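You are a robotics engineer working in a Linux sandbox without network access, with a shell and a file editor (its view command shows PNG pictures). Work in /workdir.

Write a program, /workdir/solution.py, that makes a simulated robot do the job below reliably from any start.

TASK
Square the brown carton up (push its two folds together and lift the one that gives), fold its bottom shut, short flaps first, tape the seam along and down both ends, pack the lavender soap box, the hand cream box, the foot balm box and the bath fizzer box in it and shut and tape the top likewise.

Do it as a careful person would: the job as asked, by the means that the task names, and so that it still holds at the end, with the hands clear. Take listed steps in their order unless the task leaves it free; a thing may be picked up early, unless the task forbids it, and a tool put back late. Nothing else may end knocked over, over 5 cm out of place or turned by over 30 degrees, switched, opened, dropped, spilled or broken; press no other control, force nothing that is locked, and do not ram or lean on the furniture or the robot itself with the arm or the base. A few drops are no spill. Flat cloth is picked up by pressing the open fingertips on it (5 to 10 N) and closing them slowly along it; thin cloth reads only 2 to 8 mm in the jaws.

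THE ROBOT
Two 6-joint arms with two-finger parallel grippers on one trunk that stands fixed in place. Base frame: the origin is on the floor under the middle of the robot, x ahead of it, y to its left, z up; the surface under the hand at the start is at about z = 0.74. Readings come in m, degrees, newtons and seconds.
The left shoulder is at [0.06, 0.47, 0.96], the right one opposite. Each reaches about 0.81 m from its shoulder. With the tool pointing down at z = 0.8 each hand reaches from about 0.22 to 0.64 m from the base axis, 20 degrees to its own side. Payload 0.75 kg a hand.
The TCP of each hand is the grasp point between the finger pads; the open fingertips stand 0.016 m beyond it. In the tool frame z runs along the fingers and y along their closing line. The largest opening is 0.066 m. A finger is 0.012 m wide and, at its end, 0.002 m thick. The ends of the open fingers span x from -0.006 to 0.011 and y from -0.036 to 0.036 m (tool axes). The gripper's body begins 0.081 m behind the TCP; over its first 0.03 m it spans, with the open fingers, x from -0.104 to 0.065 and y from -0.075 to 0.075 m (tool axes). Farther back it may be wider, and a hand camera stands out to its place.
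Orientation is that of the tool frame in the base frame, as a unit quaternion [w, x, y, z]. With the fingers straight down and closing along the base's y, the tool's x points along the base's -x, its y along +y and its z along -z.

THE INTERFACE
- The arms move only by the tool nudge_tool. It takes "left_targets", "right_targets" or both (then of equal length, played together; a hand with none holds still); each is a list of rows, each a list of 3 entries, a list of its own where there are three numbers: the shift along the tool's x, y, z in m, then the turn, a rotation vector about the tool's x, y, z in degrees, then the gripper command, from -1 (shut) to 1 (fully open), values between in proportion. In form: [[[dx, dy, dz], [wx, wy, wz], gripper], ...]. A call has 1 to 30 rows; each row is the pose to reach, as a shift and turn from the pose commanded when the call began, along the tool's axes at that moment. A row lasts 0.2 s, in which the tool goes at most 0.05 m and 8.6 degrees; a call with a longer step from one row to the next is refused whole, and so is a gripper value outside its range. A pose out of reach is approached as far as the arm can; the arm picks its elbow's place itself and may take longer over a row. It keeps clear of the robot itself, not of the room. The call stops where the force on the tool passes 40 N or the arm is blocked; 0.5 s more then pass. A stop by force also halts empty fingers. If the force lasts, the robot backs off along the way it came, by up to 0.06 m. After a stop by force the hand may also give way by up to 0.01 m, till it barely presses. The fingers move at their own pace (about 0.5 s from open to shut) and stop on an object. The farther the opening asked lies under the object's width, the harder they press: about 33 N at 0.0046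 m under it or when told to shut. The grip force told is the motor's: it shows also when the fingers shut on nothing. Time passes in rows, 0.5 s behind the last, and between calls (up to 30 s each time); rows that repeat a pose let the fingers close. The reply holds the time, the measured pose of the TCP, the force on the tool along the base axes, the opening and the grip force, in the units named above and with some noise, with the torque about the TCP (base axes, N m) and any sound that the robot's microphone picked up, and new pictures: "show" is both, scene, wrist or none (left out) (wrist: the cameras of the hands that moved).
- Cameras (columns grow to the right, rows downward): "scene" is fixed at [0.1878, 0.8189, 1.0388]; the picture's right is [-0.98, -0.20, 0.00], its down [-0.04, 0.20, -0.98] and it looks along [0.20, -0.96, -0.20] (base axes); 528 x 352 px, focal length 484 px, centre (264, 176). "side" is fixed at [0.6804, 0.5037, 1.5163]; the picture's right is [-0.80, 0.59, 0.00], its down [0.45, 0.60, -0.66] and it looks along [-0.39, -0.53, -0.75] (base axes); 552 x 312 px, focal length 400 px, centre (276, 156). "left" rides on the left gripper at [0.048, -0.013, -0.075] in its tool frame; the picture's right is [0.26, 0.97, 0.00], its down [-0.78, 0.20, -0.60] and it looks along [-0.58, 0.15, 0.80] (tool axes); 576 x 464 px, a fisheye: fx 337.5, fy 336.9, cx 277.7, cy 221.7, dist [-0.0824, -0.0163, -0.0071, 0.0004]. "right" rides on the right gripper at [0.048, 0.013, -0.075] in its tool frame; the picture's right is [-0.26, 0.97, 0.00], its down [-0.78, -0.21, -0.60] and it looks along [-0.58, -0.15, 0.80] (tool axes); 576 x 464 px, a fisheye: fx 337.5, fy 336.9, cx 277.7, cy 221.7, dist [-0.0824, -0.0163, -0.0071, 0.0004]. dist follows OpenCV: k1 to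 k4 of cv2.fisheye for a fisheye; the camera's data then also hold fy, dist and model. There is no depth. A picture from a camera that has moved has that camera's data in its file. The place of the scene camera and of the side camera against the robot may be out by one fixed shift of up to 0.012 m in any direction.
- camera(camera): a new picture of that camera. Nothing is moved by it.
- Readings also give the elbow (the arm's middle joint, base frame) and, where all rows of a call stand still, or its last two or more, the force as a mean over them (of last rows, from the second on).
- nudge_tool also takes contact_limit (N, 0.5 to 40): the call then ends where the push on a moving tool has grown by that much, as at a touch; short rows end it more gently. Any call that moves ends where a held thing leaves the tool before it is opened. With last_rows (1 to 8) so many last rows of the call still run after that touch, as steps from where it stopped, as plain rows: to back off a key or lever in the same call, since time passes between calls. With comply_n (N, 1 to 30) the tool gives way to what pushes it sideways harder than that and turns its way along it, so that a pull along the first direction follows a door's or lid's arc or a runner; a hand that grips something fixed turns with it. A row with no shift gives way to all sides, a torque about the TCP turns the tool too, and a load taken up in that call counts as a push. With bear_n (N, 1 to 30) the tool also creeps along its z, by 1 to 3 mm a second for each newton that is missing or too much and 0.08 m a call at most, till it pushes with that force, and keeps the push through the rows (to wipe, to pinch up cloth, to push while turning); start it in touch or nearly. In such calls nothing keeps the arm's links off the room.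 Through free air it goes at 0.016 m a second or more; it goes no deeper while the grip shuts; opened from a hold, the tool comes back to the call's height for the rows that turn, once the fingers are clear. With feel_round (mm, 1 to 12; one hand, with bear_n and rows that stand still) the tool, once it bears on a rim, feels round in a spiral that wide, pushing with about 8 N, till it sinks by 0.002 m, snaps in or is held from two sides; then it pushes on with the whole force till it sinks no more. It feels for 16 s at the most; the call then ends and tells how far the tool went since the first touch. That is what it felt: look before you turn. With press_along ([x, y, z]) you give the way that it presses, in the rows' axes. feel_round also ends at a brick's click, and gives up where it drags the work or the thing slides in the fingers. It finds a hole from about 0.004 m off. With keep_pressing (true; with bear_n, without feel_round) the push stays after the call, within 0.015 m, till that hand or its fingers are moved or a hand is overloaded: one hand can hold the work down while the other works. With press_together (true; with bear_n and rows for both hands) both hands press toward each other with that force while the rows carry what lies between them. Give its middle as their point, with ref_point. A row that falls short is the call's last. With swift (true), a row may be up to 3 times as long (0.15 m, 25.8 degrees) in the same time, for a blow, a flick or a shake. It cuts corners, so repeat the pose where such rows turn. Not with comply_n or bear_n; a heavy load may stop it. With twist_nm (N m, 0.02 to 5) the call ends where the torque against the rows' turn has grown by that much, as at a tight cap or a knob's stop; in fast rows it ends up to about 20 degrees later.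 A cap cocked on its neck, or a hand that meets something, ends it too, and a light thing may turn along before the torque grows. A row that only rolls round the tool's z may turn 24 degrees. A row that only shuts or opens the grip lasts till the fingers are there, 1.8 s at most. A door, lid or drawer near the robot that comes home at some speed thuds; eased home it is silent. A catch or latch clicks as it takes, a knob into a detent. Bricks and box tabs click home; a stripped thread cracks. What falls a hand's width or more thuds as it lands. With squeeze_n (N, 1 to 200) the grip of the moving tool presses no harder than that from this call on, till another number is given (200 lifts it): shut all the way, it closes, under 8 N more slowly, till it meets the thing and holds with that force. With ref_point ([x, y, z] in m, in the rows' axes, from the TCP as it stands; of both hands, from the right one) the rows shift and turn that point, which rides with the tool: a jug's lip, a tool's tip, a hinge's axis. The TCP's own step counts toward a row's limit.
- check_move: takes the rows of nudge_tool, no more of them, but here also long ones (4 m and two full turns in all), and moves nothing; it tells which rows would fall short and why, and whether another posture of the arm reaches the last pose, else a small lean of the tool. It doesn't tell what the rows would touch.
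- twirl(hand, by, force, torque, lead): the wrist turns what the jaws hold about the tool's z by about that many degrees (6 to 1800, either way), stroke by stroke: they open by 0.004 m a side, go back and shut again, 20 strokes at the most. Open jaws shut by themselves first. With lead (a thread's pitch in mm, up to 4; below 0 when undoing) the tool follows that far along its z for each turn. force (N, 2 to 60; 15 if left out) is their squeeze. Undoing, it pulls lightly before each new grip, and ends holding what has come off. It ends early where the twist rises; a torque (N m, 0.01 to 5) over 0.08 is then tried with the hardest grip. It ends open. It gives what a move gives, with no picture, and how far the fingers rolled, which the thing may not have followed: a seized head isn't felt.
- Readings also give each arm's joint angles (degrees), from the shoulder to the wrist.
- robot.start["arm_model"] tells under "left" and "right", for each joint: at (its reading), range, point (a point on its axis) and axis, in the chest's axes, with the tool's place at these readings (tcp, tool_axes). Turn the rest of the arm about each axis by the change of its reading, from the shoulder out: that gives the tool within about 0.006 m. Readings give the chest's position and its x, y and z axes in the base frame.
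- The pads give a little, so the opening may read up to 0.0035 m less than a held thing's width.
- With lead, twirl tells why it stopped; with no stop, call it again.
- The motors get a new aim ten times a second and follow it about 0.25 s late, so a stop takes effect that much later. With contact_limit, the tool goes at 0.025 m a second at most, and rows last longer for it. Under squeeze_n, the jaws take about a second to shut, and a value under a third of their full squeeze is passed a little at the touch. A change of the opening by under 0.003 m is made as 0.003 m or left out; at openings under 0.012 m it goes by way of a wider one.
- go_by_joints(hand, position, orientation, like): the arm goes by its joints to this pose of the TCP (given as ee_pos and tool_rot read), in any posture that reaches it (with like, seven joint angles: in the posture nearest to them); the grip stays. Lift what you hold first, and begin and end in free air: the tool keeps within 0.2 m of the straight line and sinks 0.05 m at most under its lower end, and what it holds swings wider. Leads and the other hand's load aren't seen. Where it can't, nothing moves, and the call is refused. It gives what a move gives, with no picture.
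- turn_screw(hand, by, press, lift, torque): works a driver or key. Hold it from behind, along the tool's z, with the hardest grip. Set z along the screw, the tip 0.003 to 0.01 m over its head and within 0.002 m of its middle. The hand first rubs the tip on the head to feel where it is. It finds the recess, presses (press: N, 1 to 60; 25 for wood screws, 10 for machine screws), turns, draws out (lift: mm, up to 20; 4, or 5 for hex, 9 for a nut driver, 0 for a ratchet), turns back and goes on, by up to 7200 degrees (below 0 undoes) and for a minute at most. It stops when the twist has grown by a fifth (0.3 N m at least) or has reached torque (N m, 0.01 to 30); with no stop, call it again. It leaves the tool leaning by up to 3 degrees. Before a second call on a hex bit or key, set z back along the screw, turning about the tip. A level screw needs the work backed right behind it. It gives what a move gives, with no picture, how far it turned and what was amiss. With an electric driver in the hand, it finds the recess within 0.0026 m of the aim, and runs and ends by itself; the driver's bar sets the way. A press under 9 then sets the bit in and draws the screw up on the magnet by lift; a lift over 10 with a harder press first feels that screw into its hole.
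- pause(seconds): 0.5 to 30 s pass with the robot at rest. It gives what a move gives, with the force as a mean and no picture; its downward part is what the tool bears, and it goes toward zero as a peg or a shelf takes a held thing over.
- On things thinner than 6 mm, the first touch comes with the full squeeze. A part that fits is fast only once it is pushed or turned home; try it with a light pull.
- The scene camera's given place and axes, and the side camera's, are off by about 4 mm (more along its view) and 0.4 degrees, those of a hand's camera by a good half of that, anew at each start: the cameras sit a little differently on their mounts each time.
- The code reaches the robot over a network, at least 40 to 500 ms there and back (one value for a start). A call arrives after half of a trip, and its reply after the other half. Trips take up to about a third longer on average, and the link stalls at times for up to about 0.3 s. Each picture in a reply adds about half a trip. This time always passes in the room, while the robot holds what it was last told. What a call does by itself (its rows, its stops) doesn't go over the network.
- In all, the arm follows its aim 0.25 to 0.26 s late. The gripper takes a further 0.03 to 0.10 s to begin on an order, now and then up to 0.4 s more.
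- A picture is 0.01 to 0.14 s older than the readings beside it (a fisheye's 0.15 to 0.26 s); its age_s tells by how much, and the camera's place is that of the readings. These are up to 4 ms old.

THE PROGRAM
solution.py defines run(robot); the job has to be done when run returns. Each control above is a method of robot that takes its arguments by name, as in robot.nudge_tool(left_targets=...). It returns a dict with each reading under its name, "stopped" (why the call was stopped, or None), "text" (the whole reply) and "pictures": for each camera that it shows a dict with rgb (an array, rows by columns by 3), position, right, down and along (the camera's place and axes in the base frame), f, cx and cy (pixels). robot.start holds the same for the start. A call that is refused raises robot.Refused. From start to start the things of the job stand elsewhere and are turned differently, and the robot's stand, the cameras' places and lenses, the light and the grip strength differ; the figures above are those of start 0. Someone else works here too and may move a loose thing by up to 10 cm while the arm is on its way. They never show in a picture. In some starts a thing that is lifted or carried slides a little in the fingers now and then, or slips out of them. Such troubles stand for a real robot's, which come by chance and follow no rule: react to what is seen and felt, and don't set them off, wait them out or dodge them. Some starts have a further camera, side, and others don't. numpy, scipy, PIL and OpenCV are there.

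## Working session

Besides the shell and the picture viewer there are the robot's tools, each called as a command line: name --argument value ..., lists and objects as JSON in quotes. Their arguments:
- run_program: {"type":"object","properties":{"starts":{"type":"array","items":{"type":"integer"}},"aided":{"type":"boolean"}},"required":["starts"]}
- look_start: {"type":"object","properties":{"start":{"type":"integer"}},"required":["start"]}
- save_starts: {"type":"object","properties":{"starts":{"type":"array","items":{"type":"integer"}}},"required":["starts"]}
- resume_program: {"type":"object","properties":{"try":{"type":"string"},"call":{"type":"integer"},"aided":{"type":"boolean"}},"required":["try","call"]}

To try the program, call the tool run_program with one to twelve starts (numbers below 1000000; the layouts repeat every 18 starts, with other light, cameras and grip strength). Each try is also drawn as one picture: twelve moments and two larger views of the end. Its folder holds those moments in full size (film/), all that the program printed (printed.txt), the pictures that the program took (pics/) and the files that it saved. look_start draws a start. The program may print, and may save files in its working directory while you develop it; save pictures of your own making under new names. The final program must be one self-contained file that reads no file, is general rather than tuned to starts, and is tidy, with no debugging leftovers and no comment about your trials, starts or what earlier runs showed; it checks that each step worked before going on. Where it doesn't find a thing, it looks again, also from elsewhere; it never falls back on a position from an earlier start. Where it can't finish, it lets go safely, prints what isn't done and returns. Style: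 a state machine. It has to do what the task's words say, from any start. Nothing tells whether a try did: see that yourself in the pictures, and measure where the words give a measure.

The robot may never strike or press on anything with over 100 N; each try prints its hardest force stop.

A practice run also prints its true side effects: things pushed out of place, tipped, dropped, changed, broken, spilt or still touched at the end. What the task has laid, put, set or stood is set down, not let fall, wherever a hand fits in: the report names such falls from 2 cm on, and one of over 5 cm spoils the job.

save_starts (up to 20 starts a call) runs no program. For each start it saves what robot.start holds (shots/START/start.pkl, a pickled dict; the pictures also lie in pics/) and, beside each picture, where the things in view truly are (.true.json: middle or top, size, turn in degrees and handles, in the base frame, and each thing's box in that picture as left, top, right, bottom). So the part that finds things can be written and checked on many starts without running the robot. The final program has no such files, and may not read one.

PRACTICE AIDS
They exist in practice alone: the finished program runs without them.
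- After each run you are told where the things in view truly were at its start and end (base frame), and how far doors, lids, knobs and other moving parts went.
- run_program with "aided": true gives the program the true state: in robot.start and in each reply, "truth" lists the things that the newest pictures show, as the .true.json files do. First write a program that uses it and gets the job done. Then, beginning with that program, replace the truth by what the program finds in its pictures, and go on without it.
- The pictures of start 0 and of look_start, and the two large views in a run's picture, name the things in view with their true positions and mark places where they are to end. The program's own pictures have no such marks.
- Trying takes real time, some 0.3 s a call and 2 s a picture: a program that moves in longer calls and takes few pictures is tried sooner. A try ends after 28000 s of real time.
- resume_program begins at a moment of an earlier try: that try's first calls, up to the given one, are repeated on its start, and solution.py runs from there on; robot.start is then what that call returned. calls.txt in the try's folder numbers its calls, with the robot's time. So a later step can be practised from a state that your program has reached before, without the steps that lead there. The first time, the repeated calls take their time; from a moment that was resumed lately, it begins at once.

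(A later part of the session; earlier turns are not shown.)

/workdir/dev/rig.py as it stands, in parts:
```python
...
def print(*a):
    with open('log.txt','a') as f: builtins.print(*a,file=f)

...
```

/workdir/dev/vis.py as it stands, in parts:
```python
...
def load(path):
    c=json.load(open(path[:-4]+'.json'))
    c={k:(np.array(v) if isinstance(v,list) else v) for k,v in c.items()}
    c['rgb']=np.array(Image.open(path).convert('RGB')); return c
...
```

```bash
cd /workdir; cat src/25_space.py src/30_camera.py src/40_flat.py src/50_views.py src/80_job.py
```

```text
# --------------------------------------------------------------- free space

def block_points(low, high, spacing=0.025):
    """Points on the faces of a block."""
    axes = [np.linspace(a, b, 2 + int((b - a) / spacing)) for a, b in zip(low, high)]
    points = np.stack(np.meshgrid(*axes), -1).reshape(-1, 3)
    return points[np.any((points == low) | (points == high), axis=1)]


class Block:
    """An obstacle: a block between two corners in a frame."""

    def __init__(self, frame, low, high):
        self.to_local, self.low, self.high = frame.inv(), np.array(low, float), np.array(high, float)

    def distance(self, points):
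        local = self.to_local @ points
        beyond = np.maximum(self.low - local, local - self.high)
        return (np.linalg.norm(np.maximum(beyond, 0), axis=-1) + np.minimum(beyond.max(-1), 0)).min()


TABLE_TOP = Block(Pose(), (-1, -2, 0), (2, 2, TABLE))
STAND = Block(Pose(), (-0.4, -0.62, 0), (0.165, 0.62, 0.83))
HAND_BODY = np.vstack([block_points(*corners) for corners in (
    ((-0.017, -0.075, -0.1), (0.026, 0.075, -0.072)), ((0.03, -0.022, -0.085), (0.065, 0.022, -0.065)),
    ((-0.104, -0.03, -0.125), (-0.05, 0.03, -0.083)), ((-0.035, -0.035, -0.2), (0.035, 0.035, -0.1)))])


def hand_points(opening):
    """Points on a hand with its fingers this far apart, in the tool frame."""
    finger = [(x, side * (opening / 2 + y), z)
              for t in np.linspace(0, 1, 4) for x in (-0.002 - 0.023 * t, 0.010 + 0.022 * t)
              for y in (0, 0.002 + 0.022 * t) for z in [0.016 - 0.066 * t] for side in (-1, 1)]
    return np.vstack([finger, HAND_BODY])


def limb_points(arm, q):
    """Points on the middle line of the upper arm and the forearm."""
    elbow, wrist, _ = links(arm.hand, q)
    t = np.linspace(0, 1, 8)[:, None]
    return np.vstack([SHOULDER[arm.hand] + t[3:] * (elbow - SHOULDER[arm.hand]), elbow + t * (wrist - elbow)])


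class Space:
    """What one arm, with what it carries, has to keep clear of."""

    def __init__(self, arm, blocks, other=None, load=None):
        self.arm, self.blocks = arm, blocks
        self.points = hand_points(arm.opening)
        if load is not None:
            self.points = np.vstack([self.points, load])
        self.other = other and (cKDTree(other.target @ np.vstack([hand_points(other.opening), other.load])),
                                cKDTree(limb_points(other, other.q)))

    def room(self, q):
        """The least distance to anything at these joint angles."""
        if joint_margin(q) < 6:
            return -1.0
        hand, limbs = self.arm.place(q) @ self.points, limb_points(self.arm, q)
        gaps = [min(block.distance(hand), block.distance(limbs) - 0.035) for block in self.blocks]
        gaps.append(np.hypot(*(hand[hand[:, 2] < 1.05] - SHOULDER[self.arm.hand])[:, :2].T).min(initial=1) - 0.09)
        gaps.append(np.linalg.norm(hand[::4, None] - limbs[None, :4], axis=-1).min() - 0.05)
        if self.other:
            for tree, thick in zip(self.other, (0.015, 0.05)):
                gaps += [tree.query(hand)[0].min() - thick, tree.query(limbs)[0].min() - thick - 0.035]
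        return min(gaps)

    def passable(self, a, b, margins):
        """Whether the way by the joints from a to b keeps margins that may be less near its two ends."""
        count = 2 + int(np.abs(b - a).max() / 3)
        for t in sorted(np.linspace(0, 1, count), key=lambda t: abs(t - 0.5)):
            steps = np.array([t, 1 - t]) * (count - 1)
            if self.room(a + t * (b - a)) < min(0.025, *(np.array(margins) + 0.002 * steps)):
                return False
        return True

    def route(self, goal):
        """Postures that lead to the goal, or None."""
        arm, start = self.arm, self.arm.q
        first, last = self.room(start) - 0.003, self.room(goal) - 0.003

        def raised(q, height):
            return arm.solve(arm.place(q).shifted(0, 0, height), q)

        rng = np.random.default_rng(0)
        ways = [[]] + [[raised(start, a), raised(goal, b)] for a in (0, 0.05, 0.12, 0.2) for b in (0, 0.05, 0.12, 0.2)]
        ways += [[raised(start, rng.choice([0, 0.06])), (start + goal) / 2 + rng.normal(0, 22, 6) - (0, 20, 0, 0, 0, 0),
                  raised(goal, rng.choice([0, 0.06]))] for _ in range(150)]
        for way in ways:
            if any(q is None for q in way):
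                continue
            stops = [start] + [q for q in way if min(np.abs(q - start).max(), np.abs(q - goal).max()) > 0.5] + [goal]
            margins = [first] + [0.025] * (len(stops) - 2) + [last]
            if all(self.room(q) > 0.025 for q in stops[1:-1]) and all(
                    self.passable(*stops[i:i + 2], margins[i:i + 2]) for i in range(len(stops) - 1)):
                return stops[1:]
        return None


def postures_along(arm, poses, near):
    """The joint angles through a row of poses, or None where they leave the range or come near a straight wrist."""
    track = []
    for pose in poses:
        near = arm.solve(pose, near)
        if joint_margin(near) < 6 or abs(near[4]) < 12 or near[2] < 22 or (track and np.abs(near - track[-1]).max() > 60):
            return None
        track.append(near)
    return track


def best_posture(arm, poses):
    """The posture at the first of these poses from which all of them can be run through; None if there is none."""
    q = arm.solve(poses[0])
    if q is None:
        return None
    flipped = np.r_[q[:3], wrap(q[3] + 180), -q[4], wrap(q[5] + 180)]
    tracks = [track for track in (postures_along(arm, poses, near) for near in (q, flipped)) if track]
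    return min(tracks, key=lambda track: np.abs(np.array(track)[:, 3]).max())[0] if tracks else None


# ----------------------------------------------------------------- cameras

def camera_pose(picture):
    axes = np.array([picture["right"], picture["down"], picture["along"]]).T
    return Pose(picture["position"], Rotation.from_matrix(axes).as_matrix())


def true_camera(hand, joints, mount, errors):
    """A hand camera's place, from the joints as read and the arm's errors."""
    tool = forward(hand, joints + errors[:6]).shifted(errors[6:9])
    return tool @ Pose(mount.p + errors[9:12], from_rotvec(errors[12:15]) @ mount.R)


class View:
    """A picture from a hand's fisheye camera, with the place it was taken from."""

    def __init__(self, picture, hand, joints, mount, errors):
        self.rgb = np.asarray(picture["rgb"])
        self.focal = vec(picture["f"], picture["fy"])
        self.centre = vec(picture["cx"], picture["cy"])
        self.dist = np.array(picture["dist"], float)
        self.hand, self.joints, self.mount = hand, joints, mount
        self.pose = true_camera(hand, joints, mount, errors)
        self.clear = self.unobstructed()

    def bend(self, angle):
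        t = np.minimum(angle, 1.25) ** 2
        k = self.dist
        return 1 + t * (k[0] + t * (k[1] + t * (k[2] + t * k[3])))

    def project(self, points, pose=None):
        q = (pose or self.pose).inv() @ points
        radius = np.hypot(q[..., 0], q[..., 1]) + 1e-12
        angle = np.arctan2(radius, q[..., 2])
        return self.centre + self.focal * q[..., :2] * (angle * self.bend(angle) / radius)[..., None]

    def rays(self, pixels):
        q = (np.asarray(pixels, float) - self.centre) / self.focal
        radius = np.linalg.norm(q, axis=-1) + 1e-12
        angle = radius
        for _ in range(10):
            angle = radius / self.bend(angle)
        local = np.concatenate([q * (np.sin(angle) / radius)[..., None], np.cos(angle)[..., None]], -1)
        return local @ self.pose.R.T

    def unobstructed(self):
        """1 where the picture shows the room, 0 on the open fingers and outside the lens's circle."""
        mask = np.zeros(self.rgb.shape[:2], np.uint8)
        cv2.circle(mask, tuple(int(v) for v in self.centre), 305, 1, -1)
        for side in (-1, 1):
            outline = [(x, side * y, z) for x, y, z in FINGER_CORNERS]
            hull = cv2.convexHull(self.project(outline, self.mount).astype(np.int32))
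            cv2.fillConvexPoly(mask, hull, 0)
            cv2.polylines(mask, [hull], True, 0, 26)
        mask[:2] = mask[-2:] = mask[:, :2] = mask[:, -2:] = 0
        return mask

    def sample(self, image, points, pose=None):
        """An image's values at a grid of points in the room."""
        pixels = self.project(points, pose).astype(np.float32)
        return cv2.remap(image, pixels[..., 0], pixels[..., 1], cv2.INTER_LINEAR)


FINGER_CORNERS = [(-0.003, 0.033, 0.016), (0.009, 0.033, 0.016), (0.009, 0.036, 0.016), (-0.003, 0.036, 0.016),
                  (-0.024, 0.034, -0.05), (0.032, 0.036, -0.045), (0.032, 0.058, -0.045), (-0.024, 0.058, -0.05),
                  (0.02, 0.058, -0.07), (-0.017, 0.058, -0.075), (-0.017, 0.038, -0.075)]


def plan_grid(frame, xs, ys, height):
    """Points of a level grid in a frame; rows follow y, columns x."""
    x, y = np.meshgrid(xs, ys)
    return frame @ np.stack([x, y, np.full_like(x, height)], -1)


def find_edges(view, image, points, outward, span, pose=None):
    """For points on a model's edges, the strongest fall of the image across each edge, within span pixels."""
    along = np.cross(outward, vec(0, 0, 1))
    pixels = view.project(points, pose)
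    tangent = unit(view.project(points + 0.001 * along, pose) - pixels)
    normal = np.stack([tangent[:, 1], -tangent[:, 0]], 1)
    normal *= np.sign(((view.project(points + 0.001 * outward, pose) - pixels) * normal).sum(1))[:, None]
    steps = np.arange(-span, span + 0.01, 0.5)
    lines = pixels[:, None] + steps[None, :, None] * normal[:, None]
    values = map_coordinates(image, [lines[..., 1], lines[..., 0]], order=1)
    seen = map_coordinates(view.clear, [lines[..., 1], lines[..., 0]], order=0).min(1) > 0
    fall = values[:, :-4] - values[:, 4:]
    best = fall.argmax(1)
    inner, rows = np.clip(best, 1, fall.shape[1] - 2), np.arange(len(points))
    a, b, c = (fall[rows, inner + k] for k in (-1, 0, 1))
    offset = steps[inner + 2] + 0.5 * np.clip(0.5 * (a - c) / np.minimum(a - 2 * b + c, -1e-6), -1, 1)
    return pixels + offset[:, None] * normal, normal, seen & (best == inner) & (b > 12)


# --------------------------------------------------------- the flat carton
# Its frame lies on the table under the middle of the front wall, which faces down. x runs from the near fold
# (front wall to left wall) to the far fold (right wall to back wall); the bottom flaps lie toward -y.

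LENGTH, WIDTH, HEIGHT, FLAP, BOARD = 0.2, 0.14, 0.101, 0.07, 0.0035
NEAR_FOLD, FAR_FOLD, FLAT_TOP = -0.1, 0.239, 0.0125
FLAT_MIDDLE = vec(0.0695, 0, FLAT_TOP)


def flat_edges():
    """Points on the upper layer's edges, their outward normals, and which of them lie on the slots."""
    lines = [((-0.1, -0.042), (-0.1, 0.042), (-1, 0), False), ((0.239, -0.046), (0.239, 0.046), (1, 0), False)]
    for s in (1, -1):
        lines += [((-0.09, s * 0.1175), (0.03, s * 0.1175), (0, s), False),
                  ((0.048, s * 0.121), (0.23, s * 0.121), (0, s), False),
                  ((-0.097, s * 0.056), (-0.097, s * 0.112), (-1, 0), False),
                  ((0.236, s * 0.056), (0.236, s * 0.115), (1, 0), False),
                  ((0.0364, s * 0.056), (0.0364, s * 0.112), (1, 0), True),
                  ((0.0418, s * 0.056), (0.0418, s * 0.115), (-1, 0), True)]
    points, outward, slot = [], [], []
    for a, b, normal, is_slot in lines:
        for x, y in np.linspace(a, b, int(np.hypot(b[0] - a[0], b[1] - a[1]) / 0.006)):
            points.append((x, y, np.interp(x, (-0.1, 0.039), (0.0075, FLAT_TOP))))
            outward.append((*normal, 0))
            slot.append(is_slot)
    return np.array(points), np.array(outward, float), np.array(slot)


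def card_mask(rgb):
    """1 on what has the colour of lit card."""
    r, g, b = cv2.GaussianBlur(rgb, (0, 0), 1.0).astype(np.float32).transpose(2, 0, 1)
    return ((r > 95) & (r > g - 6) & (r - b > 0.1 * r) & (g > 0.68 * r) & (b > 0.33 * r)).astype(np.float32)


def flat_guesses(view, middle=None):
    """The best matches of the flat carton's outline on the table, in its two senses."""
    step, reach = 0.005, 0.42 if middle is None else 0.31
    centre = on_table(*((0.4, -0.2) if middle is None else middle[:2]), 0)
    axis = np.arange(-reach, reach, step)
    grid = plan_grid(centre, axis, axis, FLAT_TOP)
    evidence = view.sample((2 * card_mask(view.rgb) - 1) * view.clear, grid)
    x, y = np.meshgrid(*[np.arange(-46, 47) * step] * 2)
    best = (-np.inf, None)
    for yaw in range(-180, 0, 3):
        c, s = cos_sin(yaw)
        outside = np.maximum(np.abs(c * x + s * y) - 0.168, np.abs(c * y - s * x) - 0.12)
        kernel = (0.5 * (outside < 0) + 0.5 * (np.abs(outside + 0.0125) < 0.0125) - (np.abs(outside - 0.0125) < 0.0125))
        score = cv2.filter2D(evidence, -1, kernel.astype(np.float32), borderType=cv2.BORDER_CONSTANT)
        if score.max() > best[0]:
            best = (score.max(), grid[np.unravel_index(score.argmax(), score.shape)], yaw)
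    return [on_table(*best[1][:2], best[2] + turn) @ Pose((-FLAT_MIDDLE[0], 0, 0)) for turn in (0, 180)]


def camera_over_flat(view, guess):
    """Fit the camera to the flat carton's edges. Returns its pose in the carton's frame and the edge points that fit."""
    points, outward, slot = flat_edges()
    image = cv2.GaussianBlur(view.rgb[..., 0].astype(np.float32), (0, 0), 0.7)
    start, x = guess.inv() @ view.pose, np.zeros(6)

    def pose(x):
        return Pose(start.p + x[3:], from_rotvec(x[:3]) @ start.R)

    def misfit(x):
        across = ((view.project(points[used], pose(x)) - found[used]) * normal[used]).sum(1)
        return np.r_[across, x[:3] / 6, x[3:] / 0.03]

    for span in (20, 14, 8, 8, 4, 3, 3):
        found, normal, used = find_edges(view, image, points, outward, span, pose(x))
        used &= ~slot | (span < 6)
        x = least_squares(misfit, x, loss="soft_l1", f_scale=span / 8, max_nfev=12).x
    fits = np.zeros(len(points), bool)
    fits[used] = np.abs(misfit(x)[:-6]) < 1.2
    return pose(x), fits


def sight_flat(view, middle=None):
    """The camera's pose in the flat carton's frame, or None where the picture doesn't show enough of it."""
    _, outward, slot = flat_edges()
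    seen = [camera_over_flat(view, guess) for guess in flat_guesses(view, middle)]
    pose, fits = max(seen, key=lambda s: s[1].sum() + 3 * s[1][slot].sum())
    sides = [(fits & ~slot & (outward @ n > 0.5)).sum() for n in ((1, 0, 0), (-1, 0, 0), (0, 1, 0), (0, -1, 0))]
    return pose if fits.sum() > 85 and fits[slot].sum() > 8 and sorted(sides)[1] > 6 else None


# ------------------------------------------------------------- calibration

ERROR_SPREAD = vec(0.6, 0.6, 0.6, 4, 4, 4, 0.015, 0.015, 0.015, 0.003, 0.003, 0.003, 0.3, 0.3, 0.3)
USUAL_POSTURE = {"left": vec(-50, 25, 85, 0, 70, -50), "right": vec(35, 20, 95, 0, 65, 35)}


def fit_errors(sightings):
    """Both arms' errors from (view, camera in the carton's frame, number of the carton's place).

    Returns the errors by hand, the carton's places and each sighting's misfit."""
    numbers = sorted({n for _, _, n in sightings})

    def unpack(x):
        errors = {hand: x[15 * i:15 * i + 15] * ERROR_SPREAD for i, hand in enumerate(HANDS)}
        return errors, {n: on_table(*x[30 + 3 * i:33 + 3 * i] * (0.01, 0.01, 1)) for i, n in enumerate(numbers)}

    def misfit(x):
        errors, places = unpack(x)
        rows = []
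        for view, camera, n in sightings:
            told = places[n].inv() @ true_camera(view.hand, view.joints, view.mount, errors[view.hand])
            off = told @ camera.inv()
            rows += [(off @ FLAT_MIDDLE - FLAT_MIDDLE) / 0.0008, to_rotvec(off.R) / 0.2]
        for hand, q in USUAL_POSTURE.items():
            rows.append((forward(hand, q + errors[hand][:6]).p + errors[hand][6:9] - forward(hand, q).p) / 0.005)
        return np.concatenate(rows + [x[:30]])

    first = [next(view.pose @ camera.inv() for view, camera, k in sightings if k == n) for n in numbers]
    x = np.r_[np.zeros(30), np.ravel([(*100 * place.p[:2], place.yaw) for place in first])]
    for loss in ("linear", "soft_l1"):
        x = least_squares(misfit, x, loss=loss, f_scale=2.0, max_nfev=8).x
    return *unpack(x), np.linalg.norm(misfit(x)[:6 * len(sightings)].reshape(-1, 6), axis=1)


# Points that bound a hand, in its tool frame.
HAND_OUTLINE = np.array([(x, y, z) for x, ys, z in (
    (0.003, (-0.037, 0.037), 0.016), (-0.025, (-0.058, 0.058), -0.05), (0.032, (-0.058, 0.058), -0.05),
    (-0.017, (-0.075, 0.075), -0.08), (0.026, (-0.075, 0.075), -0.08), (0.065, (-0.03, 0.03), -0.065),
    (-0.104, (-0.035, 0.035), -0.083), (-0.104, (-0.035, 0.035), -0.125), (0.035, (-0.04, 0.04), -0.2),
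    (-0.035, (-0.04, 0.04), -0.2)) for y in ys])


def in_free_air(arm, q, floor=TABLE + 0.09):
    """Whether the hand is well above the low things, in front of the leaflet and clear of the robot's stand."""
    x, y, z = (arm.place(q) @ HAND_OUTLINE).T
    across = y if arm.hand == "right" else -y
    return (joint_margin(q) > 8 and z.min() > floor and (x - 0.5 * (z - 0.83)).max() < 0.56
            and not np.any((x < 0.21) & (z < 0.92)) and x.min() > 0.1 and across.max() < 0.22)


def free_between(arm, a, b):
    return all(in_free_air(arm, a + (b - a) * t) for t in np.linspace(0, 1, 12)[1:])


def viewing_postures(arm, view, flat, count, rng):
    """Postures, drawn at random, from which the hand's camera sees most of the flat carton."""
    edges, found = flat @ flat_edges()[0][::6], []
    for _ in range(60 * count):
        R = aim(rng.uniform(-180, 180), rng.uniform(0, 80), rng.uniform(-180, 180))
        sight = R @ view.mount.R[:, 2]
        if sight[2] > -0.6:
            continue
        pose = placed(view.mount.p, R, flat @ FLAT_MIDDLE - sight * rng.uniform(0.2, 0.34) + rng.uniform(-0.03, 0.03, 3))
        q = arm.solve(pose)
        if q is None or q[2] < 35 or not 20 < q[4] < 112 or abs(q[3]) > 85 or not in_free_air(arm, q):
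            continue
        column, row = view.project(edges, pose @ view.mount).T
        if map_coordinates(view.clear, [row, column], order=0).mean() > 0.62:
            found.append(q)
            if len(found) == count:
                break
    return found


def telling_tour(arm, view, postures, count):
    """Those of the postures that tell most about the arm's errors, in an order that can be travelled."""
    def slopes(q):
        exact = true_camera(arm.hand, q, view.mount, np.zeros(15))
        off = [true_camera(arm.hand, q, view.mount, e) @ exact.inv() for e in 0.01 * np.diag(ERROR_SPREAD)]
        middle = exact @ vec(0, 0, 0.27)
        return 100 * np.array([np.r_[(o @ middle - middle) / 0.0008, to_rotvec(o.R) / 0.2] for o in off])

    gains = [s @ s.T for s in map(slopes, postures)]
    known, last, tour = np.eye(15), arm.q, []
    for _ in range(count):
        worth = [np.linalg.slogdet(known + g)[1] - np.abs(q - last).max() / 300 for g, q in zip(gains, postures)]
        best = next((i for i in np.argsort(worth)[::-1] if free_between(arm, last, postures[i])), None)
        if best is None:
            break
        known, last = known + gains.pop(best), postures.pop(best)
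        tour.append(last)
    return tour


def fit_with_shove(sightings):
    """Fit the errors; where they don't fit, allow for the carton having been moved once between two sightings."""
    fit = fit_errors([(view, camera, 0) for view, camera in sightings])
    if np.sort(fit[2])[-2] > 8 or fit[2][-1] > 8:
        seen = [true_camera(v.hand, v.joints, v.mount, np.zeros(15)) @ camera.inv() for v, camera in sightings]
        jumps = [np.linalg.norm(a @ FLAT_MIDDLE - b @ FLAT_MIDDLE) + 0.1 * np.radians(abs(wrap(a.yaw - b.yaw)))
                 for a, b in zip(seen, seen[1:])]
        for cut in np.argsort(jumps)[::-1][:4]:
            other = fit_errors([(view, camera, int(i > cut)) for i, (view, camera) in enumerate(sightings)])
            if np.minimum(other[2], 20).sum() < 0.75 * np.minimum(fit[2], 20).sum():
                fit = other
    errors, places, misfit = fit
    return errors, places[max(places)], misfit


# ----------------------------------------------------------------- the job

OTHER = {"left": "right", "right": "left"}
PARKED = {"left": Pose((0.30, 0.42, 1.06), aim(0)), "right": Pose((0.30, -0.45, 1.06), aim(0))}


class Job(Rig):
    """The state machine. Each state is a method that returns the name of the next one."""

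    def __init__(self, robot):
        super().__init__(robot)
        self.flat = None
        self.things = {}

    def step(self, state):
        print(state.replace("_", " "))
        return getattr(self, state)()

    def blocks(self, *without):
        return [TABLE_TOP, STAND] + [block for name, blocks in self.things.items() if name not in without for block in blocks]

    def space(self, hand, *without):
        return Space(self.arms[hand], self.blocks(*without), self.arms[OTHER[hand]], self.arms[hand].load)

    def go(self, hand, poses, *without):
        """Bring a hand round all obstacles to the first of these poses, in a posture that reaches the others too."""
        poses = poses if isinstance(poses, list) else [poses]
        goal = best_posture(self.arms[hand], poses)
        route = goal is not None and self.space(hand, *without).route(goal)
        if not route:
            raise Trouble(f"the {hand} hand finds no way to {np.round(poses[0].p, 3)}")
        if self.swing(hand, route + [goal]):
            raise Trouble(f"the {hand} hand met something on its way")

    def calibrate(self):
        """Look at the flat carton from many postures to learn how far the motors' readings are out."""
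        rng, sightings = np.random.default_rng(0), []
        self.move(left=PARKED["left"], right=Pose((0.27, -0.2, 1.07), aim(0, -15)), speed=0.2)
        view = self.look("right")
        self.flat = flat_guesses(view)[0]
        for hand in ("right", "left"):
            arm = self.arms[hand]
            if hand == "left":
                view = self.look("left")
            for q in telling_tour(arm, view, viewing_postures(arm, view, self.flat, 70, rng), 9):
                self.swing(hand, [q, q, q])
                view = self.look(hand)
                camera = sight_flat(view, self.flat @ FLAT_MIDDLE)
                if camera is not None:
                    sightings.append((view, camera))
            self.swing(hand, [arm.solve(arm.target.shifted(0, 0, 0.0), arm.q), arm.solve(PARKED[hand])])
        errors, self.flat, misfit = fit_with_shove(sightings)
        print(len(sightings), np.round(misfit, 1))
        for hand, arm in self.arms.items():
            arm.q = arm.q + errors[hand][:6] - arm.errors[:6]
            arm.errors = errors[hand]
        return "square"
```

```bash
cd /workdir; cat dev/lab.py dev/gunlab.py dev/e7.py dev/e19.py dev/e20.py dev/e21.py dev/e22.py dev/e23.py dev/e24.py; cat tmp/out.sh tmp/cropl.sh tmp/use.sh
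```

```text
"""dev harness: call counting, truth log, snapshots for resume_program"""
import pickle, builtins, os, time
import numpy as np
import sol
from sol import *
from PIL import Image
np.set_printoptions(precision=3,suppress=True,linewidth=170)
def log(*a):
    with open('log.txt','a') as f: builtins.print(*a,file=f)
class Tap:
    def __init__(s,robot):
        s._r=robot; s.start=robot.start; s.Refused=robot.Refused; s.n=0; s.truth={}; s.fresh=set(); s.last=robot.start; s.verbose=True
        s.take(robot.start)
    def take(s,r):
        if r.get('pictures') and 'truth' in r:
            s.truth.update({t['name']:t for t in r['truth']}); s.fresh={t['name'] for t in r['truth']}
        if 'right_ee_pos' in r: s.last=r
    def __getattr__(s,name):
        f=getattr(s._r,name)
        def g(**kw):
            s.n+=1
            try: r=f(**kw)
            except s.Refused as e:
                log('   REFUSED',s.n,name,e); raise
            s.take(r)
            if name!='camera' and getattr(s,'job',None) and not r.get('stopped'):
                with open('rec.txt','a') as f_:
                    for h,a in s.job.arms.items():
                        old=a.reply; a.reply=r; qr=a.read_joints(); a.reply=old; qs=inverse(h,a.sent,qr)
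                        if qs is not None: builtins.print(s.n,int(h=='right'),*np.round(np.r_[qs,qr,r[h+'_ft_force'],r[h+'_ft_torque']],3),file=f_)
            if name!='camera':
                extra=[l for l in r['text'].split('\n') if l.strip() and not l.startswith(('time','left_','right_','chest','left joints allow','right joints allow','stops so far'))]
                if extra and s.verbose: log('   !',s.n,' | '.join(extra)[:330])
            return r
        return g
def key(r): return '/workdir/snaps/%.1f_%s.pkl'%(r['time'],'_'.join('%.3f'%x for x in list(r['right_ee_pos'])+list(r['left_ee_pos'])))
def nearest(r):
    import glob
    me=np.r_[r['time']*.002,r['right_ee_pos'],r['left_ee_pos']]
    def d(f):
        v=np.array([float(x) for x in os.path.basename(f)[:-4].split('_')]); v[0]*=.002
        return round(np.abs(v-me).max()/.0015),-os.path.getmtime(f)
    f=min(glob.glob('/workdir/snaps/*.pkl'),key=d); assert d(f)[0]<3,(f,d(f)); return f
def snap(job,label):
    tap=job.robot; job.wait(0.5); job.robot=None
    for a in job.arms.values(): a.reply={k:v for k,v in a.reply.items() if k not in('pictures','truth')}
    pickle.dump((job,label,tap.n,tap.truth),open(key(tap.last),'wb')); job.robot=tap
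    log('SNAP',label,'call',tap.n,'t',tap.last['time'])
def begin(robot):
    tap=Tap(robot); sol.print=lambda *a:log('>>',*a)
    if robot.start.get('time',0)>0:
        job,label,tap.n,tr=pickle.load(open(nearest(robot.start),'rb')); tap.truth={**tr,**tap.truth}; job.robot=tap
        for a in job.arms.values(): a.reply=robot.start
        log('resumed',label,tap.n); tap.job=job; return job,label
    tap.job=Job(tap); return tap.job,None
def st(job,tag=''):
    log('#%d t=%.1f %s'%(job.robot.n,job.robot.last['time'],tag),*['%s e%s %.1f° F%s w%.1f'%(h[0],np.round((a.pose.p-a.target.p)*1e3,1),a.pose.gap(a.target)[1],np.round(a.force,1),a.width*1e3) for h,a in job.arms.items()])
def pic(job,cam,name=None):
    p=job.robot.camera(camera=cam)['pictures'][cam]
    Image.fromarray(p['rgb']).save('v_%03d_%s.png'%(job.robot.n,name or cam)); return p
def carton(job,cams=('side',),tag=''):
    fr=set(); tap=job.robot
    for c in cams: pic(job,c,c+('_'+tag if tag else '')); fr|=tap.fresh
    t=tap.truth; c=t.get('brown carton',{})
    log('   carton#%d'%tap.n,tag,'' if 'brown carton' in fr else 'STALE',c.get('centre'),c.get('yaw'),c.get('tilt'),' '.join('%s=%d'%(''.join(w[0] for w in n.split()[2:]),t[n]['now']) for n in sorted(fr) if 'now' in t[n]))
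def keep(view,name):
    Image.fromarray(view.rgb).save('v_%s.png'%name); pickle.dump(view,open('v_%s.pkl'%name,'wb'))
def true_flat(job):
    i=job.robot.truth['brown carton inside']
    return on_table(*i['top'][:2],i['yaw'])@Pose((0,.045,0))
def steps(job,state,until=None):
    """run the state machine with a snapshot before each state"""
    first=True
    while state is not None and state!=until:
        if not first: snap(job,state)
        first=False; t0=time.process_time()
        state=job.step(state); log('   cpu %.1f'%(time.process_time()-t0))
    if state is not None: snap(job,state)
    return state
def truth_things(job,off=(-.003,-.008,0)):
    t=job.robot.truth; job.things={}
    for a in job.arms.values():
        if not hasattr(a,'load'): a.load=np.zeros((0,3))
    for n,x in t.items():
        if 'size' in x and 'centre' in x and 'brown' not in n:
            fr=Pose(np.array(x['centre'])+off,rot_z(x['yaw'])); h=np.array(x['size'])/2
            if 'leaflet' in n:
                job.things[n]=[Block(fr@Pose((0,-h[1],-h[2]),rot_x(-32)),(-h[0],0,0),(h[0],.2,.32))]
            else: job.things[n]=[Block(fr,-h,h)]
def truth_box(job,off=(-.003,-.008,0),cams=('scene','side'),expect=None):
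    """pose of the squared carton from the truth"""
    if expect is not None and type(job.robot._r).__name__=='Fake': return expect
    seen={}
    for c in cams:
        pic(job,c); seen.update({n:job.robot.truth[n] for n in job.robot.fresh})
    P={n[13:] or 'front wall':np.array(x['centre'])+off for n,x in seen.items() if n.startswith('brown') and 'centre' in x}
    M={'front wall':(0,.0717,0),'back wall':(0,-.0717,0),'left wall':(-.1017,0,0),'right wall':(.1017,0,0)}
    A=[M[n] for n in M if n in P]; B=[P[n] for n in M if n in P]
    for w in ('front','back','left','right'):
        for e,sg in (('top',1),('bottom',-1)):
            n='brown carton %s %s flap'%(w,e)
            if n in seen and 'pivot' in seen[n]:
                m=np.array(M[w+' wall']); A.append(m*(.07/.0717 if w in('front','back') else .1/.1017)+(0,0,sg*(.0505 if w in('front','back') else .047))); B.append(np.array(seen[n]['pivot'])+off)
    A,B=np.array(A),np.array(B); R=Rotation.align_vectors(B-B.mean(0),A-A.mean(0))[0].as_matrix(); box=Pose(B.mean(0)-R@A.mean(0),R)
    log('   box#%d'%job.robot.n,box.p,'yaw %.1f'%box.yaw,'up',box.R[2],'rms %.1f'%(1e3*np.std(box@A-B)),' '.join('%s=%d'%(''.join(w[0] for w in n.split()[2:]),x['now']) for n,x in sorted(seen.items()) if 'now' in x))
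    return box
from lab import *
from e7 import gun_at, ROLLER
class Taper:
    def __init__(t,s,U): t.s=s; t.U=U; t.r=s.right; t.hold=s.hold; t.tip=s.hold.inv()@ROLLER; t.com=s.hold.inv()@vec(.02,0,.029); t.last=None; t.q=None
    def gun(t,x,z,psi): return gun_at(t.U@vec(x,0,z),t.U.yaw,psi)@t.hold
    def loaded(t,q,fx,fz):
        r=t.r; p=r.place(q); out=q.copy()
        for f,pt in ((vec(0,0,3.5),t.com),(t.U.R@vec(fx,0,fz),t.tip)):
            out=out+np.array([r.place(q+e)@pt-p@pt for e in .01*np.eye(6)])/np.radians(.01)@f/JOINT_STIFFNESS
        return out
    def start(t,*w): t.last=np.array(w,float); t.q=t.r.solve(t.gun(*w[:3]),t.r.q)
    def run(t,*ways,speed=.025,turn=12,hold=1,**k):
        r=t.r; track=[]
        for w in ways:
            w=np.array(w,float); d=np.abs(w-t.last); n=int(np.ceil(max(np.hypot(*d[:2])/speed/.2,d[2]/turn/.2,1)))
            for i in range(n):
                u=t.last+(w-t.last)*(i+1)/n; want=t.gun(*u[:3]); q0=t.q
                def res(q):
                    p=r.place(q); return np.r_[(p@t.tip-want@t.tip)/.0003,to_rotvec(want.R.T@p.R)/3,(q-q0)/vec(30,30,30,2.5,30,30)]
                t.q=least_squares(res,q0).x; track.append((t.loaded(t.q,*u[3:]),r.opening))
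            t.last=w
        return t.s.play({'right':track+track[-1:]*hold},**k)
    def S(t,tag,cams=('scene',)):
        s=t.s; st(s,tag); g=t.U.inv()@t.r.pose@t.hold.inv(); log('     roller',1e3*(g@ROLLER),'psi %.0f'%np.degrees(np.arctan2(g.R[0,0],-g.R[2,0])),'axis',g.R[:,2],np.round(t.q)); carton(s,cams,tag)
from lab import *
ROLLER=vec(.1415,-.0505,.029)
def gun_at(at,heading,alpha):
    t=vec(*cos_sin(heading),0); n=vec(0,0,-1); W=np.array([t,n,np.cross(t,n)]).T   # travel, into surface, left
    return placed(ROLLER,W@rot_z(90-alpha),at)
def gtruth(s,hold,tag=''):
    pic(s,'side',tag); t=s.robot.truth['tape gun']; G=s.right.pose@hold.inv()
    log('   gun',tag,'fresh' if 'tape gun' in s.robot.fresh else 'STALE',t,'\n      expected handle',G@vec(-.094,-.018,.029)+(.003,.008,0),'centre',G@vec(0,0,.029)+(.003,.008,0))
def run(robot):
    s,label=begin(robot); G=on_table(.47-.003,-.43-.008,0)
    hold=placed(vec(0.003,0,-.009),aim(0,0),vec(-.058,-.018,.029))   # tool in gun frame
    log('low',(hold@np.array([[.01,0,.016],[-.002,0,.016]]))[:,2])
    T=G@hold
    s.move(right=T@Pose((0,0,-.08))); s.settle('right'); pic(s,'right')
    s.move(right=T,speed=.05); s.settle('right'); st(s,'at handle'); pic(s,'right')
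    s.grip('right',SHUT,6); st(s,'gripped'); pic(s,'right'); gtruth(s,hold,'gripped')
    s.move(right=T.shifted(0,0,.1),speed=.05,hold=2); st(s,'lifted'); gtruth(s,hold,'lifted'); pic(s,'right')
    s.move(right=T.shifted(-.03,0.05,.28))
    P=lambda x,y,z,a:gun_at(vec(x,y,TABLE+z),90,a)@hold
    s.swing('right',[s.right.solve(P(.42,-.25,.1,-29),s.right.q)]); s.wait(); st(s,'upright'); log(s.right.q); gtruth(s,hold,'upright'); pic(s,'right')
    s.move(left=placed(FINGERTIP,aim(-75,60),vec(.40,.02,.86)),hold=2); pic(s,'left')
    s.hold=hold; snap(s,'held')
from lab import *
from e15 import upframe
from e18 import gun_hold
from e7 import gun_at, ROLLER
GUN_POINTS=np.vstack([block_points(*c,.03) for c in (((-.154,-.03,.01),(-.03,-.007,.048)),((-.02,-.047,0),(.09,.063,.058)),((.09,-.063,0),(.154,-.025,.058)))])
def run(robot):
    s,label=begin(robot); truth_things(s)
    box=s.box; U=upframe(box); s.things['carton']=[Block(box,(-.104,-.074,-.1),(.104,.074,.121))]
    G=on_table(.47-.003,-.43-.008,0); grasp,hold=gun_hold(); T=G@grasp
    s.grip('right',OPEN,1); s.go('right',[T@Pose((0,0,-.08)),T]); s.settle('right')
    s.move(right=T,speed=.05); s.settle('right'); s.grip('right',SHUT,6); st(s,'gripped')
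    s.move(right=T.shifted(0,0,.12),speed=.05,hold=2); st(s,'lifted'); s.wait(1); st(s)
    del s.things['tape gun']; s.right.load=hold.inv()@GUN_POINTS
    P=lambda x,z,psi:gun_at(U@vec(x,0,z),U.yaw,psi)@hold
    s.go('right',[P(-.15,-.03,-4),P(-.116,-.04,0),P(-.1,.016,-20)]); s.wait(); st(s,'ready'); log(s.right.q)
    s.settle('right'); st(s,'settled'); log(s.right.trim)
    RL=aim(-50,38,0)
    L=lambda x,z,f=0:s.left.pushing(placed(FINGERTIP,RL,U@vec(x,0,.007+z)),vec(0,0,-f))
    s.grip('left',OPEN,1); s.go('left',[L(.06,.07),L(.06,0)]); s.settle('left')
    s.move(left=[L(.06,.03,3),L(.06,0,14)],speed=.04,hold=1); st(s,'held'); truth_box(s)
    pic(s,'left'); pic(s,'right'); log(s.robot.truth['tape gun']); g=s.right.pose@hold.inv(); log(g@vec(0,0,.029)+(.003,.008,0),g@vec(-.094,-.018,.029)+(.003,.008,0))
    s.hold=hold; snap(s,'stroke')
from lab import *
from e15 import upframe
from e7 import gun_at, ROLLER
def run(robot):
    s,label=begin(robot); hold=s.hold; r=s.right
    U=Pose((.366,-.047-.006,.9115),rot_z(-178.9)); tip=hold.inv()@ROLLER; r.trim=np.zeros(6)
    def P(x,z,psi,fx=0,fz=0):
        p=gun_at(U@vec(x,0,z),U.yaw,psi)@hold
        return r.pushing(r.pushing(p,vec(0,0,3.5),hold.inv()@vec(.02,0,.029)),U.R@vec(fx,0,fz),tip)
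    def S(tag,cams=('scene',)):
        st(s,tag); log('     roller',1e3*(U.inv()@(r.pose@tip))); carton(s,cams,tag); log('    ',[n for n in s.robot.fresh if 'carton' not in n and 'box' not in n])
    s.move(right=P(-.13,-.04,0),speed=.03,hold=1); S('near')
    s.move(right=P(-.1155,-.04,0,4),speed=.02,hold=2); S('touch')
    s.move(right=P(-.1155,0,0,4),speed=.02); S('up')
    s.move(right=[P(-.1035-.012*cos_sin(a)[0],.0035+.012*cos_sin(a)[1],-a/9,4*cos_sin(a)[0],-6*cos_sin(a)[1]) for a in (0,30,60,90)],speed=.015); S('edge')
    s.move(right=P(-.03,.0155,-12,0,-6),speed=.03); S('top',('scene','left','right'))
    snap(s,'half')
    s.move(right=P(-.03,.05,-12),speed=.03); S('lift',('scene','side','left'))
from lab import *
from e7 import gun_at, ROLLER
def look_at(s,hand,eye,at,*without):
    """camera at eye looking at a point, any roll that is reachable"""
    m=s.mounts[hand]; z=unit(vec(*at)-eye); arm=s.arms[hand]; sp=s.space(hand,*without); best=[]
    for roll in range(0,360,15):
        x=unit(np.cross(z,(0,0,1))); R=np.array([x,np.cross(z,x),z]).T@rot_z(roll); p=Pose(eye,R)@m.inv(); q=best_posture(arm,[p])
        if q is not None and sp.room(q)>.012: best.append((np.abs(q-arm.q).sum(),p))
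    s.go(hand,min(best,key=lambda b:b[0])[1],*without); s.wait()
def run(robot):
    s,label=begin(robot); hold=s.hold; r=s.right
    U=Pose((.365,-.047-.003,.9115),rot_z(-178.9)); tip=hold.inv()@ROLLER
    def P(x,z,psi,fx=0,fz=0):
        p=gun_at(U@vec(x,0,z),U.yaw,psi)@hold
        return r.pushing(r.pushing(p,vec(0,0,3.5),hold.inv()@vec(.02,0,.029)),U.R@vec(fx,0,fz),tip)
    def S(tag,cams=('scene',)):
        st(s,tag); log('     roller',1e3*(U.inv()@(r.pose@tip)),r.q); carton(s,cams,tag)
    s.move(left=s.left.target.shifted(0,.01,.09),speed=.05); s.move(left=s.left.target.shifted(0,.14,.03)); S('free')
    s.things['carton']=[Block(U,(-.104,-.074,-.17),(.104,.074,.004))]
    look_at(s,'left',vec(.56,.13,.95),(.47,-.05,.89)); pic(s,'left')
    L=lambda z,f=0:s.left.pushing(placed(FINGERTIP,aim(-90,45,0),U@vec(0,-.058,.007+z)),vec(0,0,-f))
    s.grip('left',SHUT,1); s.go('left',[L(.04),L(0)]); s.move(left=L(0,12),speed=.04,hold=1)
    s.move(right=P(.04,.0155,-8,0,-4),speed=.03); S('mid')
    s.move(right=P(.10,.0155,-8,0,-4),speed=.03); S('end',('scene','side'))
    snap(s,'end')
from gunlab import *
from e21 import look_at
def run(robot):
    s,label=begin(robot); U=Pose((.365,-.047-.003,.9115),rot_z(-178.9)); t=Taper(s,U); t.start(.1,.0155,-8,0,-4)
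    t.run((.105,.0155,-52,0,-3)); t.S('leaned')
    t.run((.122,.012,-58,0,-3),(.124,-.005,-62,-2,-1),(.118,-.025,-65,-3,0)); t.S('over')
    t.run((.1155,-.06,-65,-4,-1)); t.S('down',('scene','side')); snap(s,'down')
    t.run((.1155,-.06,-45,-4,0)); t.S('45')
    t.run((.122,-.06,-28,-4,0)); t.S('28')
    t.run((.128,-.06,-10,-4,0)); t.S('10')
    t.run((.17,-.06,-10,0,0)); t.S('away',('scene','side'))
from gunlab import *
from e21 import look_at
def run(robot):
    s,label=begin(robot); U=Pose((.365,-.047-.003,.9115),rot_z(-178.9)); t=Taper(s,U); t.start(.1155,-.06,-65,-4,-1)
    for psi in (-50,-45,-40,-35,-30):
        t.run((.1155+max(0,psi+45)*.0004,-.06,psi,-3,0),hold=0); log(psi); st(s)
    t.run((.17,-.06,-30,0,0),(.17,.05,-20,0,0),speed=.06); s.move(right=s.right.target.shifted(.05,-.22,0))
    s.move(left=s.left.target.shifted(0,.03,.1),opening=OPEN); truth_box(s); snap(s,'taped')
    look_at(s,'left',vec(.19,.03,.99),(.265,-.05,.89)); pic(s,'left')
    look_at(s,'left',vec(.56,.10,.97),(.47,-.05,.89)); pic(s,'left')
    look_at(s,'left',vec(.37,.03,1.1),(.37,-.05,.91)); pic(s,'left')
from gunlab import *
from e21 import look_at
def run(robot):
    s,label=begin(robot); U=Pose((.365,-.047-.003,.9115),rot_z(-178.9)); t=Taper(s,U); t.start(.1,.0155,-8,0,-4)
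    L=lambda x,y,z,f=0:s.left.pushing(placed(FINGERTIP,aim(-90,45,0),U@vec(x,y,.007+z)),vec(0,0,-f))
    s.move(left=[L(0,-.058,.02),L(-.02,0,.02)],speed=.06); s.move(left=L(-.02,0,0,20),speed=.04,hold=1); st(s,'held')
    t.run((.128,.0155,-8,2,-3)); t.S('edge')
    t.run((.128,.012,-52,0,0),(.128,.005,-72,0,0)); t.S('leaned')
    for x,z,psi,fx,fz in ((.126,-.024,-72,0,-1),(.1155,-.024,-72,-8,-1),(.1155,-.04,-72,-8,-2),(.1155,-.06,-72,-8,-2)):
        t.run((x,z,psi,fx,fz),speed=.02); t.S('x%dz%d'%(x*1e3,z*1e3))
    snap(s,'down')
    for psi in (-62,-54,-46):
        t.run((.1155,-.06,psi,-5,0),hold=0); log(psi)
    t.run((.15,-.06,-46,0,0)); t.S('off'); t.run((.17,.09,-55,0,0),speed=.06); s.move(right=s.right.target.shifted(0.03,-.08,0))
    s.move(left=s.left.target.shifted(0,.03,.12),opening=OPEN); truth_box(s); snap(s,'taped')
    look_at(s,'left',vec(.17,.08,1.0),(.265,-.05,.89)); pic(s,'left')
#!/bin/bash
# out.sh cols scale [glob]: newest run's log and montage
d=$(ls -d /workdir/runs/* | sort | tail -1); cut -c1-${W:-190} $d/log.txt; python3 /workdir/tmp/mont.py /workdir/tmp/a.png $1 $2 $d/${3:-v_*.png}
#!/bin/bash
W=150 /workdir/tmp/out.sh 3 1 | grep -v "carton#"; python3 /workdir/tmp/crop.py 4 2 ${1:-270 40 460 240} 'v_*scene_*.png'; python3 - <<'F'
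from PIL import Image; import glob
a=Image.open('/workdir/tmp/a.png'); d=sorted(glob.glob('/workdir/runs/*'))[-1]; fs=sorted(glob.glob(d+'/v_*left.png'))
o=Image.new('RGB',(max(a.width,576*len(fs)),a.height+464*bool(fs))); o.paste(a,(0,0))
for i,f in enumerate(fs): o.paste(Image.open(f),(576*i,a.height))
o.save('/workdir/tmp/a.png')
F
#!/bin/bash
printf "import sys\nsys.dont_write_bytecode=True\nsys.path.insert(0,'/workdir/dev')\nfrom $1 import run\n" > /workdir/solution.py
```

```bash
cd /workdir; ls runs | tail -20; ls runs/039*/ runs/035*/; python3 -c "
import json
for t in json.load(open('start0/pics/000_side.json')).items(): print(t)
"; ls start0/pics; python3 - <<'F'
import pickle,glob
f=sorted(glob.glob('/workdir/snaps/557.1*'))[-1]
import sys; sys.path.insert(0,'/workdir/dev')
job,label,n,tr=pickle.load(open(f,'rb'))
for k,v in tr.items(): print(k,{a:b for a,b in v.items() if a not in('name','box')})
F
```

```text
020_start1
021_start1
022_start1
023_start1
024_start1
025_start1
026_start1
027_start1
028_start1
029_start1
030_start1
031_start1
032_start1
033_start1
034_start1
035_start1
036_start1
037_start1
038_start1
039_start1
runs/035_start1/:
calls.txt
film
film.png
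log.txt
pics
printed.txt
rec.txt
solution.py
v_272_scene_free.png
v_276_left.png
v_283_scene_mid.png
v_285_scene_end.png
v_286_side_end.png

runs/039_start1/:
calls.txt
film
film.png
log.txt
pics
printed.txt
rec.txt
solution.py
v_291_scene_edge.png
v_294_scene_leaned.png
v_296_scene_x126z-24.png
v_298_scene_x115z-24.png
v_300_scene_x115z-40.png
v_302_scene_x115z-60.png
v_308_scene_off.png
v_312_scene.png
v_313_side.png
v_317_left.png
('position', [0.6804, 0.5037, 1.5163])
('right', [-0.8042, 0.5944, 0.0])
('down', [0.4468, 0.6045, -0.6595])
('along', [-0.392, -0.5304, -0.7517])
('f', 399.7)
('cx', 276.0)
('cy', 156.0)
('age_s', 0.035)
000_left.json
000_left.png
000_right.json
000_right.png
000_scene.json
000_scene.png
000_side.json
000_side.png
brown carton {'centre': [0.367, 0.031, 0.861], 'size': [0.2, 0.101, 0.004], 'yaw': -179.0, 'tilt': 90, 'foot_top_z': [0.811, 0.912]}
lavender soap box {'centre': [0.355, 0.338, 0.759], 'size': [0.082, 0.054, 0.03], 'yaw': -62.0, 'tilt': 0, 'foot_top_z': [0.744, 0.774]}
brown carton inside {'top': [0.369, -0.04, 0.906], 'size': [0.188, 0.128], 'yaw': -179.0}
hand cream box {'centre': [0.432, 0.373, 0.761], 'size': [0.115, 0.036, 0.034], 'yaw': -62.0, 'tilt': 0, 'foot_top_z': [0.744, 0.778]}
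foot balm box {'centre': [0.416, 0.214, 0.758], 'size': [0.072, 0.044, 0.028], 'yaw': -62.0, 'tilt': 0, 'foot_top_z': [0.744, 0.772]}
bath fizzer box {'centre': [0.494, 0.247, 0.769], 'size': [0.052, 0.052, 0.05], 'yaw': -62.0, 'tilt': 0, 'foot_top_z': [0.744, 0.794]}
brown carton left bottom flap {'centre': [0.434, -0.038, 0.905], 'handles': [[0.407, -0.061, 0.902]], 'moves': 'turns', 'axis': [0.01, -1.0, 0.0], 'pivot': [0.469, -0.038, 0.908], 'now': 95.9, 'shut_open': [90.0, 0.0]}
brown carton front bottom flap {'centre': [0.368, -0.004, 0.912], 'handles': [[0.401, -0.031, 0.911]], 'moves': 'turns', 'axis': [1.0, 0.03, 0.0], 'pivot': [0.367, 0.031, 0.912], 'now': 90.6, 'shut_open': [90.0, 0.0]}
brown carton left wall {'centre': [0.469, -0.038, 0.861], 'moves': 'turns', 'axis': [0.0, 0.0, 1.0], 'pivot': [0.468, -0.108, 0.861], 'now': 88.8, 'shut_open': [90.0, 0.0]}
brown carton back bottom flap {'centre': [0.367, -0.077, 0.912], 'handles': [[0.334, -0.05, 0.911]], 'moves': 'turns', 'axis': [-1.0, -0.03, 0.0], 'pivot': [0.368, -0.112, 0.912], 'now': 90.7, 'shut_open': [90.0, 0.0]}
brown carton back wall {'centre': [0.368, -0.112, 0.861], 'moves': 'turns', 'axis': [0.0, 0.0, 1.0], 'pivot': [0.268, -0.113, 0.861], 'now': 91.2, 'shut_open': [90.0, 0.0]}
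brown carton right bottom flap {'centre': [0.301, -0.043, 0.903], 'handles': [[0.328, -0.02, 0.899]], 'moves': 'turns', 'axis': [-0.01, 1.0, 0.0], 'pivot': [0.266, -0.043, 0.908], 'now': 98.6, 'shut_open': [90.0, 0.0]}
brown carton left top flap {'centre': [0.469, -0.036, 0.779], 'handles': [[0.469, -0.036, 0.752]], 'moves': 'turns', 'axis': [-0.01, 1.0, 0.0], 'pivot': [0.469, -0.036, 0.815], 'now': -0.0, 'shut_open': [90.0, 0.0]}
brown carton front top flap {'centre': [0.367, 0.03, 0.775], 'handles': [[0.367, 0.029, 0.748]], 'moves': 'turns', 'axis': [-1.0, -0.03, 0.0], 'pivot': [0.367, 0.031, 0.811], 'now': 1.9, 'shut_open': [90.0, 0.0]}
brown carton right wall {'centre': [0.266, -0.043, 0.861], 'moves': 'turns', 'axis': [0.0, 0.0, 1.0], 'pivot': [0.267, 0.027, 0.861], 'now': 88.8, 'shut_open': [90.0, 0.0]}
brown carton back top flap {'centre': [0.368, -0.11, 0.775], 'handles': [[0.368, -0.11, 0.748]], 'moves': 'turns', 'axis': [1.0, 0.03, 0.0], 'pivot': [0.368, -0.111, 0.811], 'now': 0.4, 'shut_open': [90.0, 0.0]}
grey gift tray {'centre': [0.422, 0.297, 0.746], 'size': [0.29, 0.19, 0.012], 'yaw': -62.0, 'tilt': 0, 'foot_top_z': [0.74, 0.752]}
brown carton right top flap {'centre': [0.266, -0.043, 0.779], 'handles': [[0.266, -0.043, 0.752]], 'moves': 'turns', 'axis': [0.01, -1.0, 0.0], 'pivot': [0.266, -0.043, 0.815], 'now': -0.0, 'shut_open': [90.0, 0.0]}
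tape gun {'centre': [0.308, -0.043, 1.075], 'size': [0.307, 0.125, 0.058], 'yaw': 9.0, 'tilt': 90, 'foot_top_z': [0.91, 1.24], 'handles': [[0.264, -0.049, 1.16]]}
carton leaflet {'centre': [0.75, -0.1, 0.873], 'size': [0.42, 0.193, 0.265], 'yaw': -90.0, 'tilt': 0, 'foot_top_z': [0.74, 1.005]}
```

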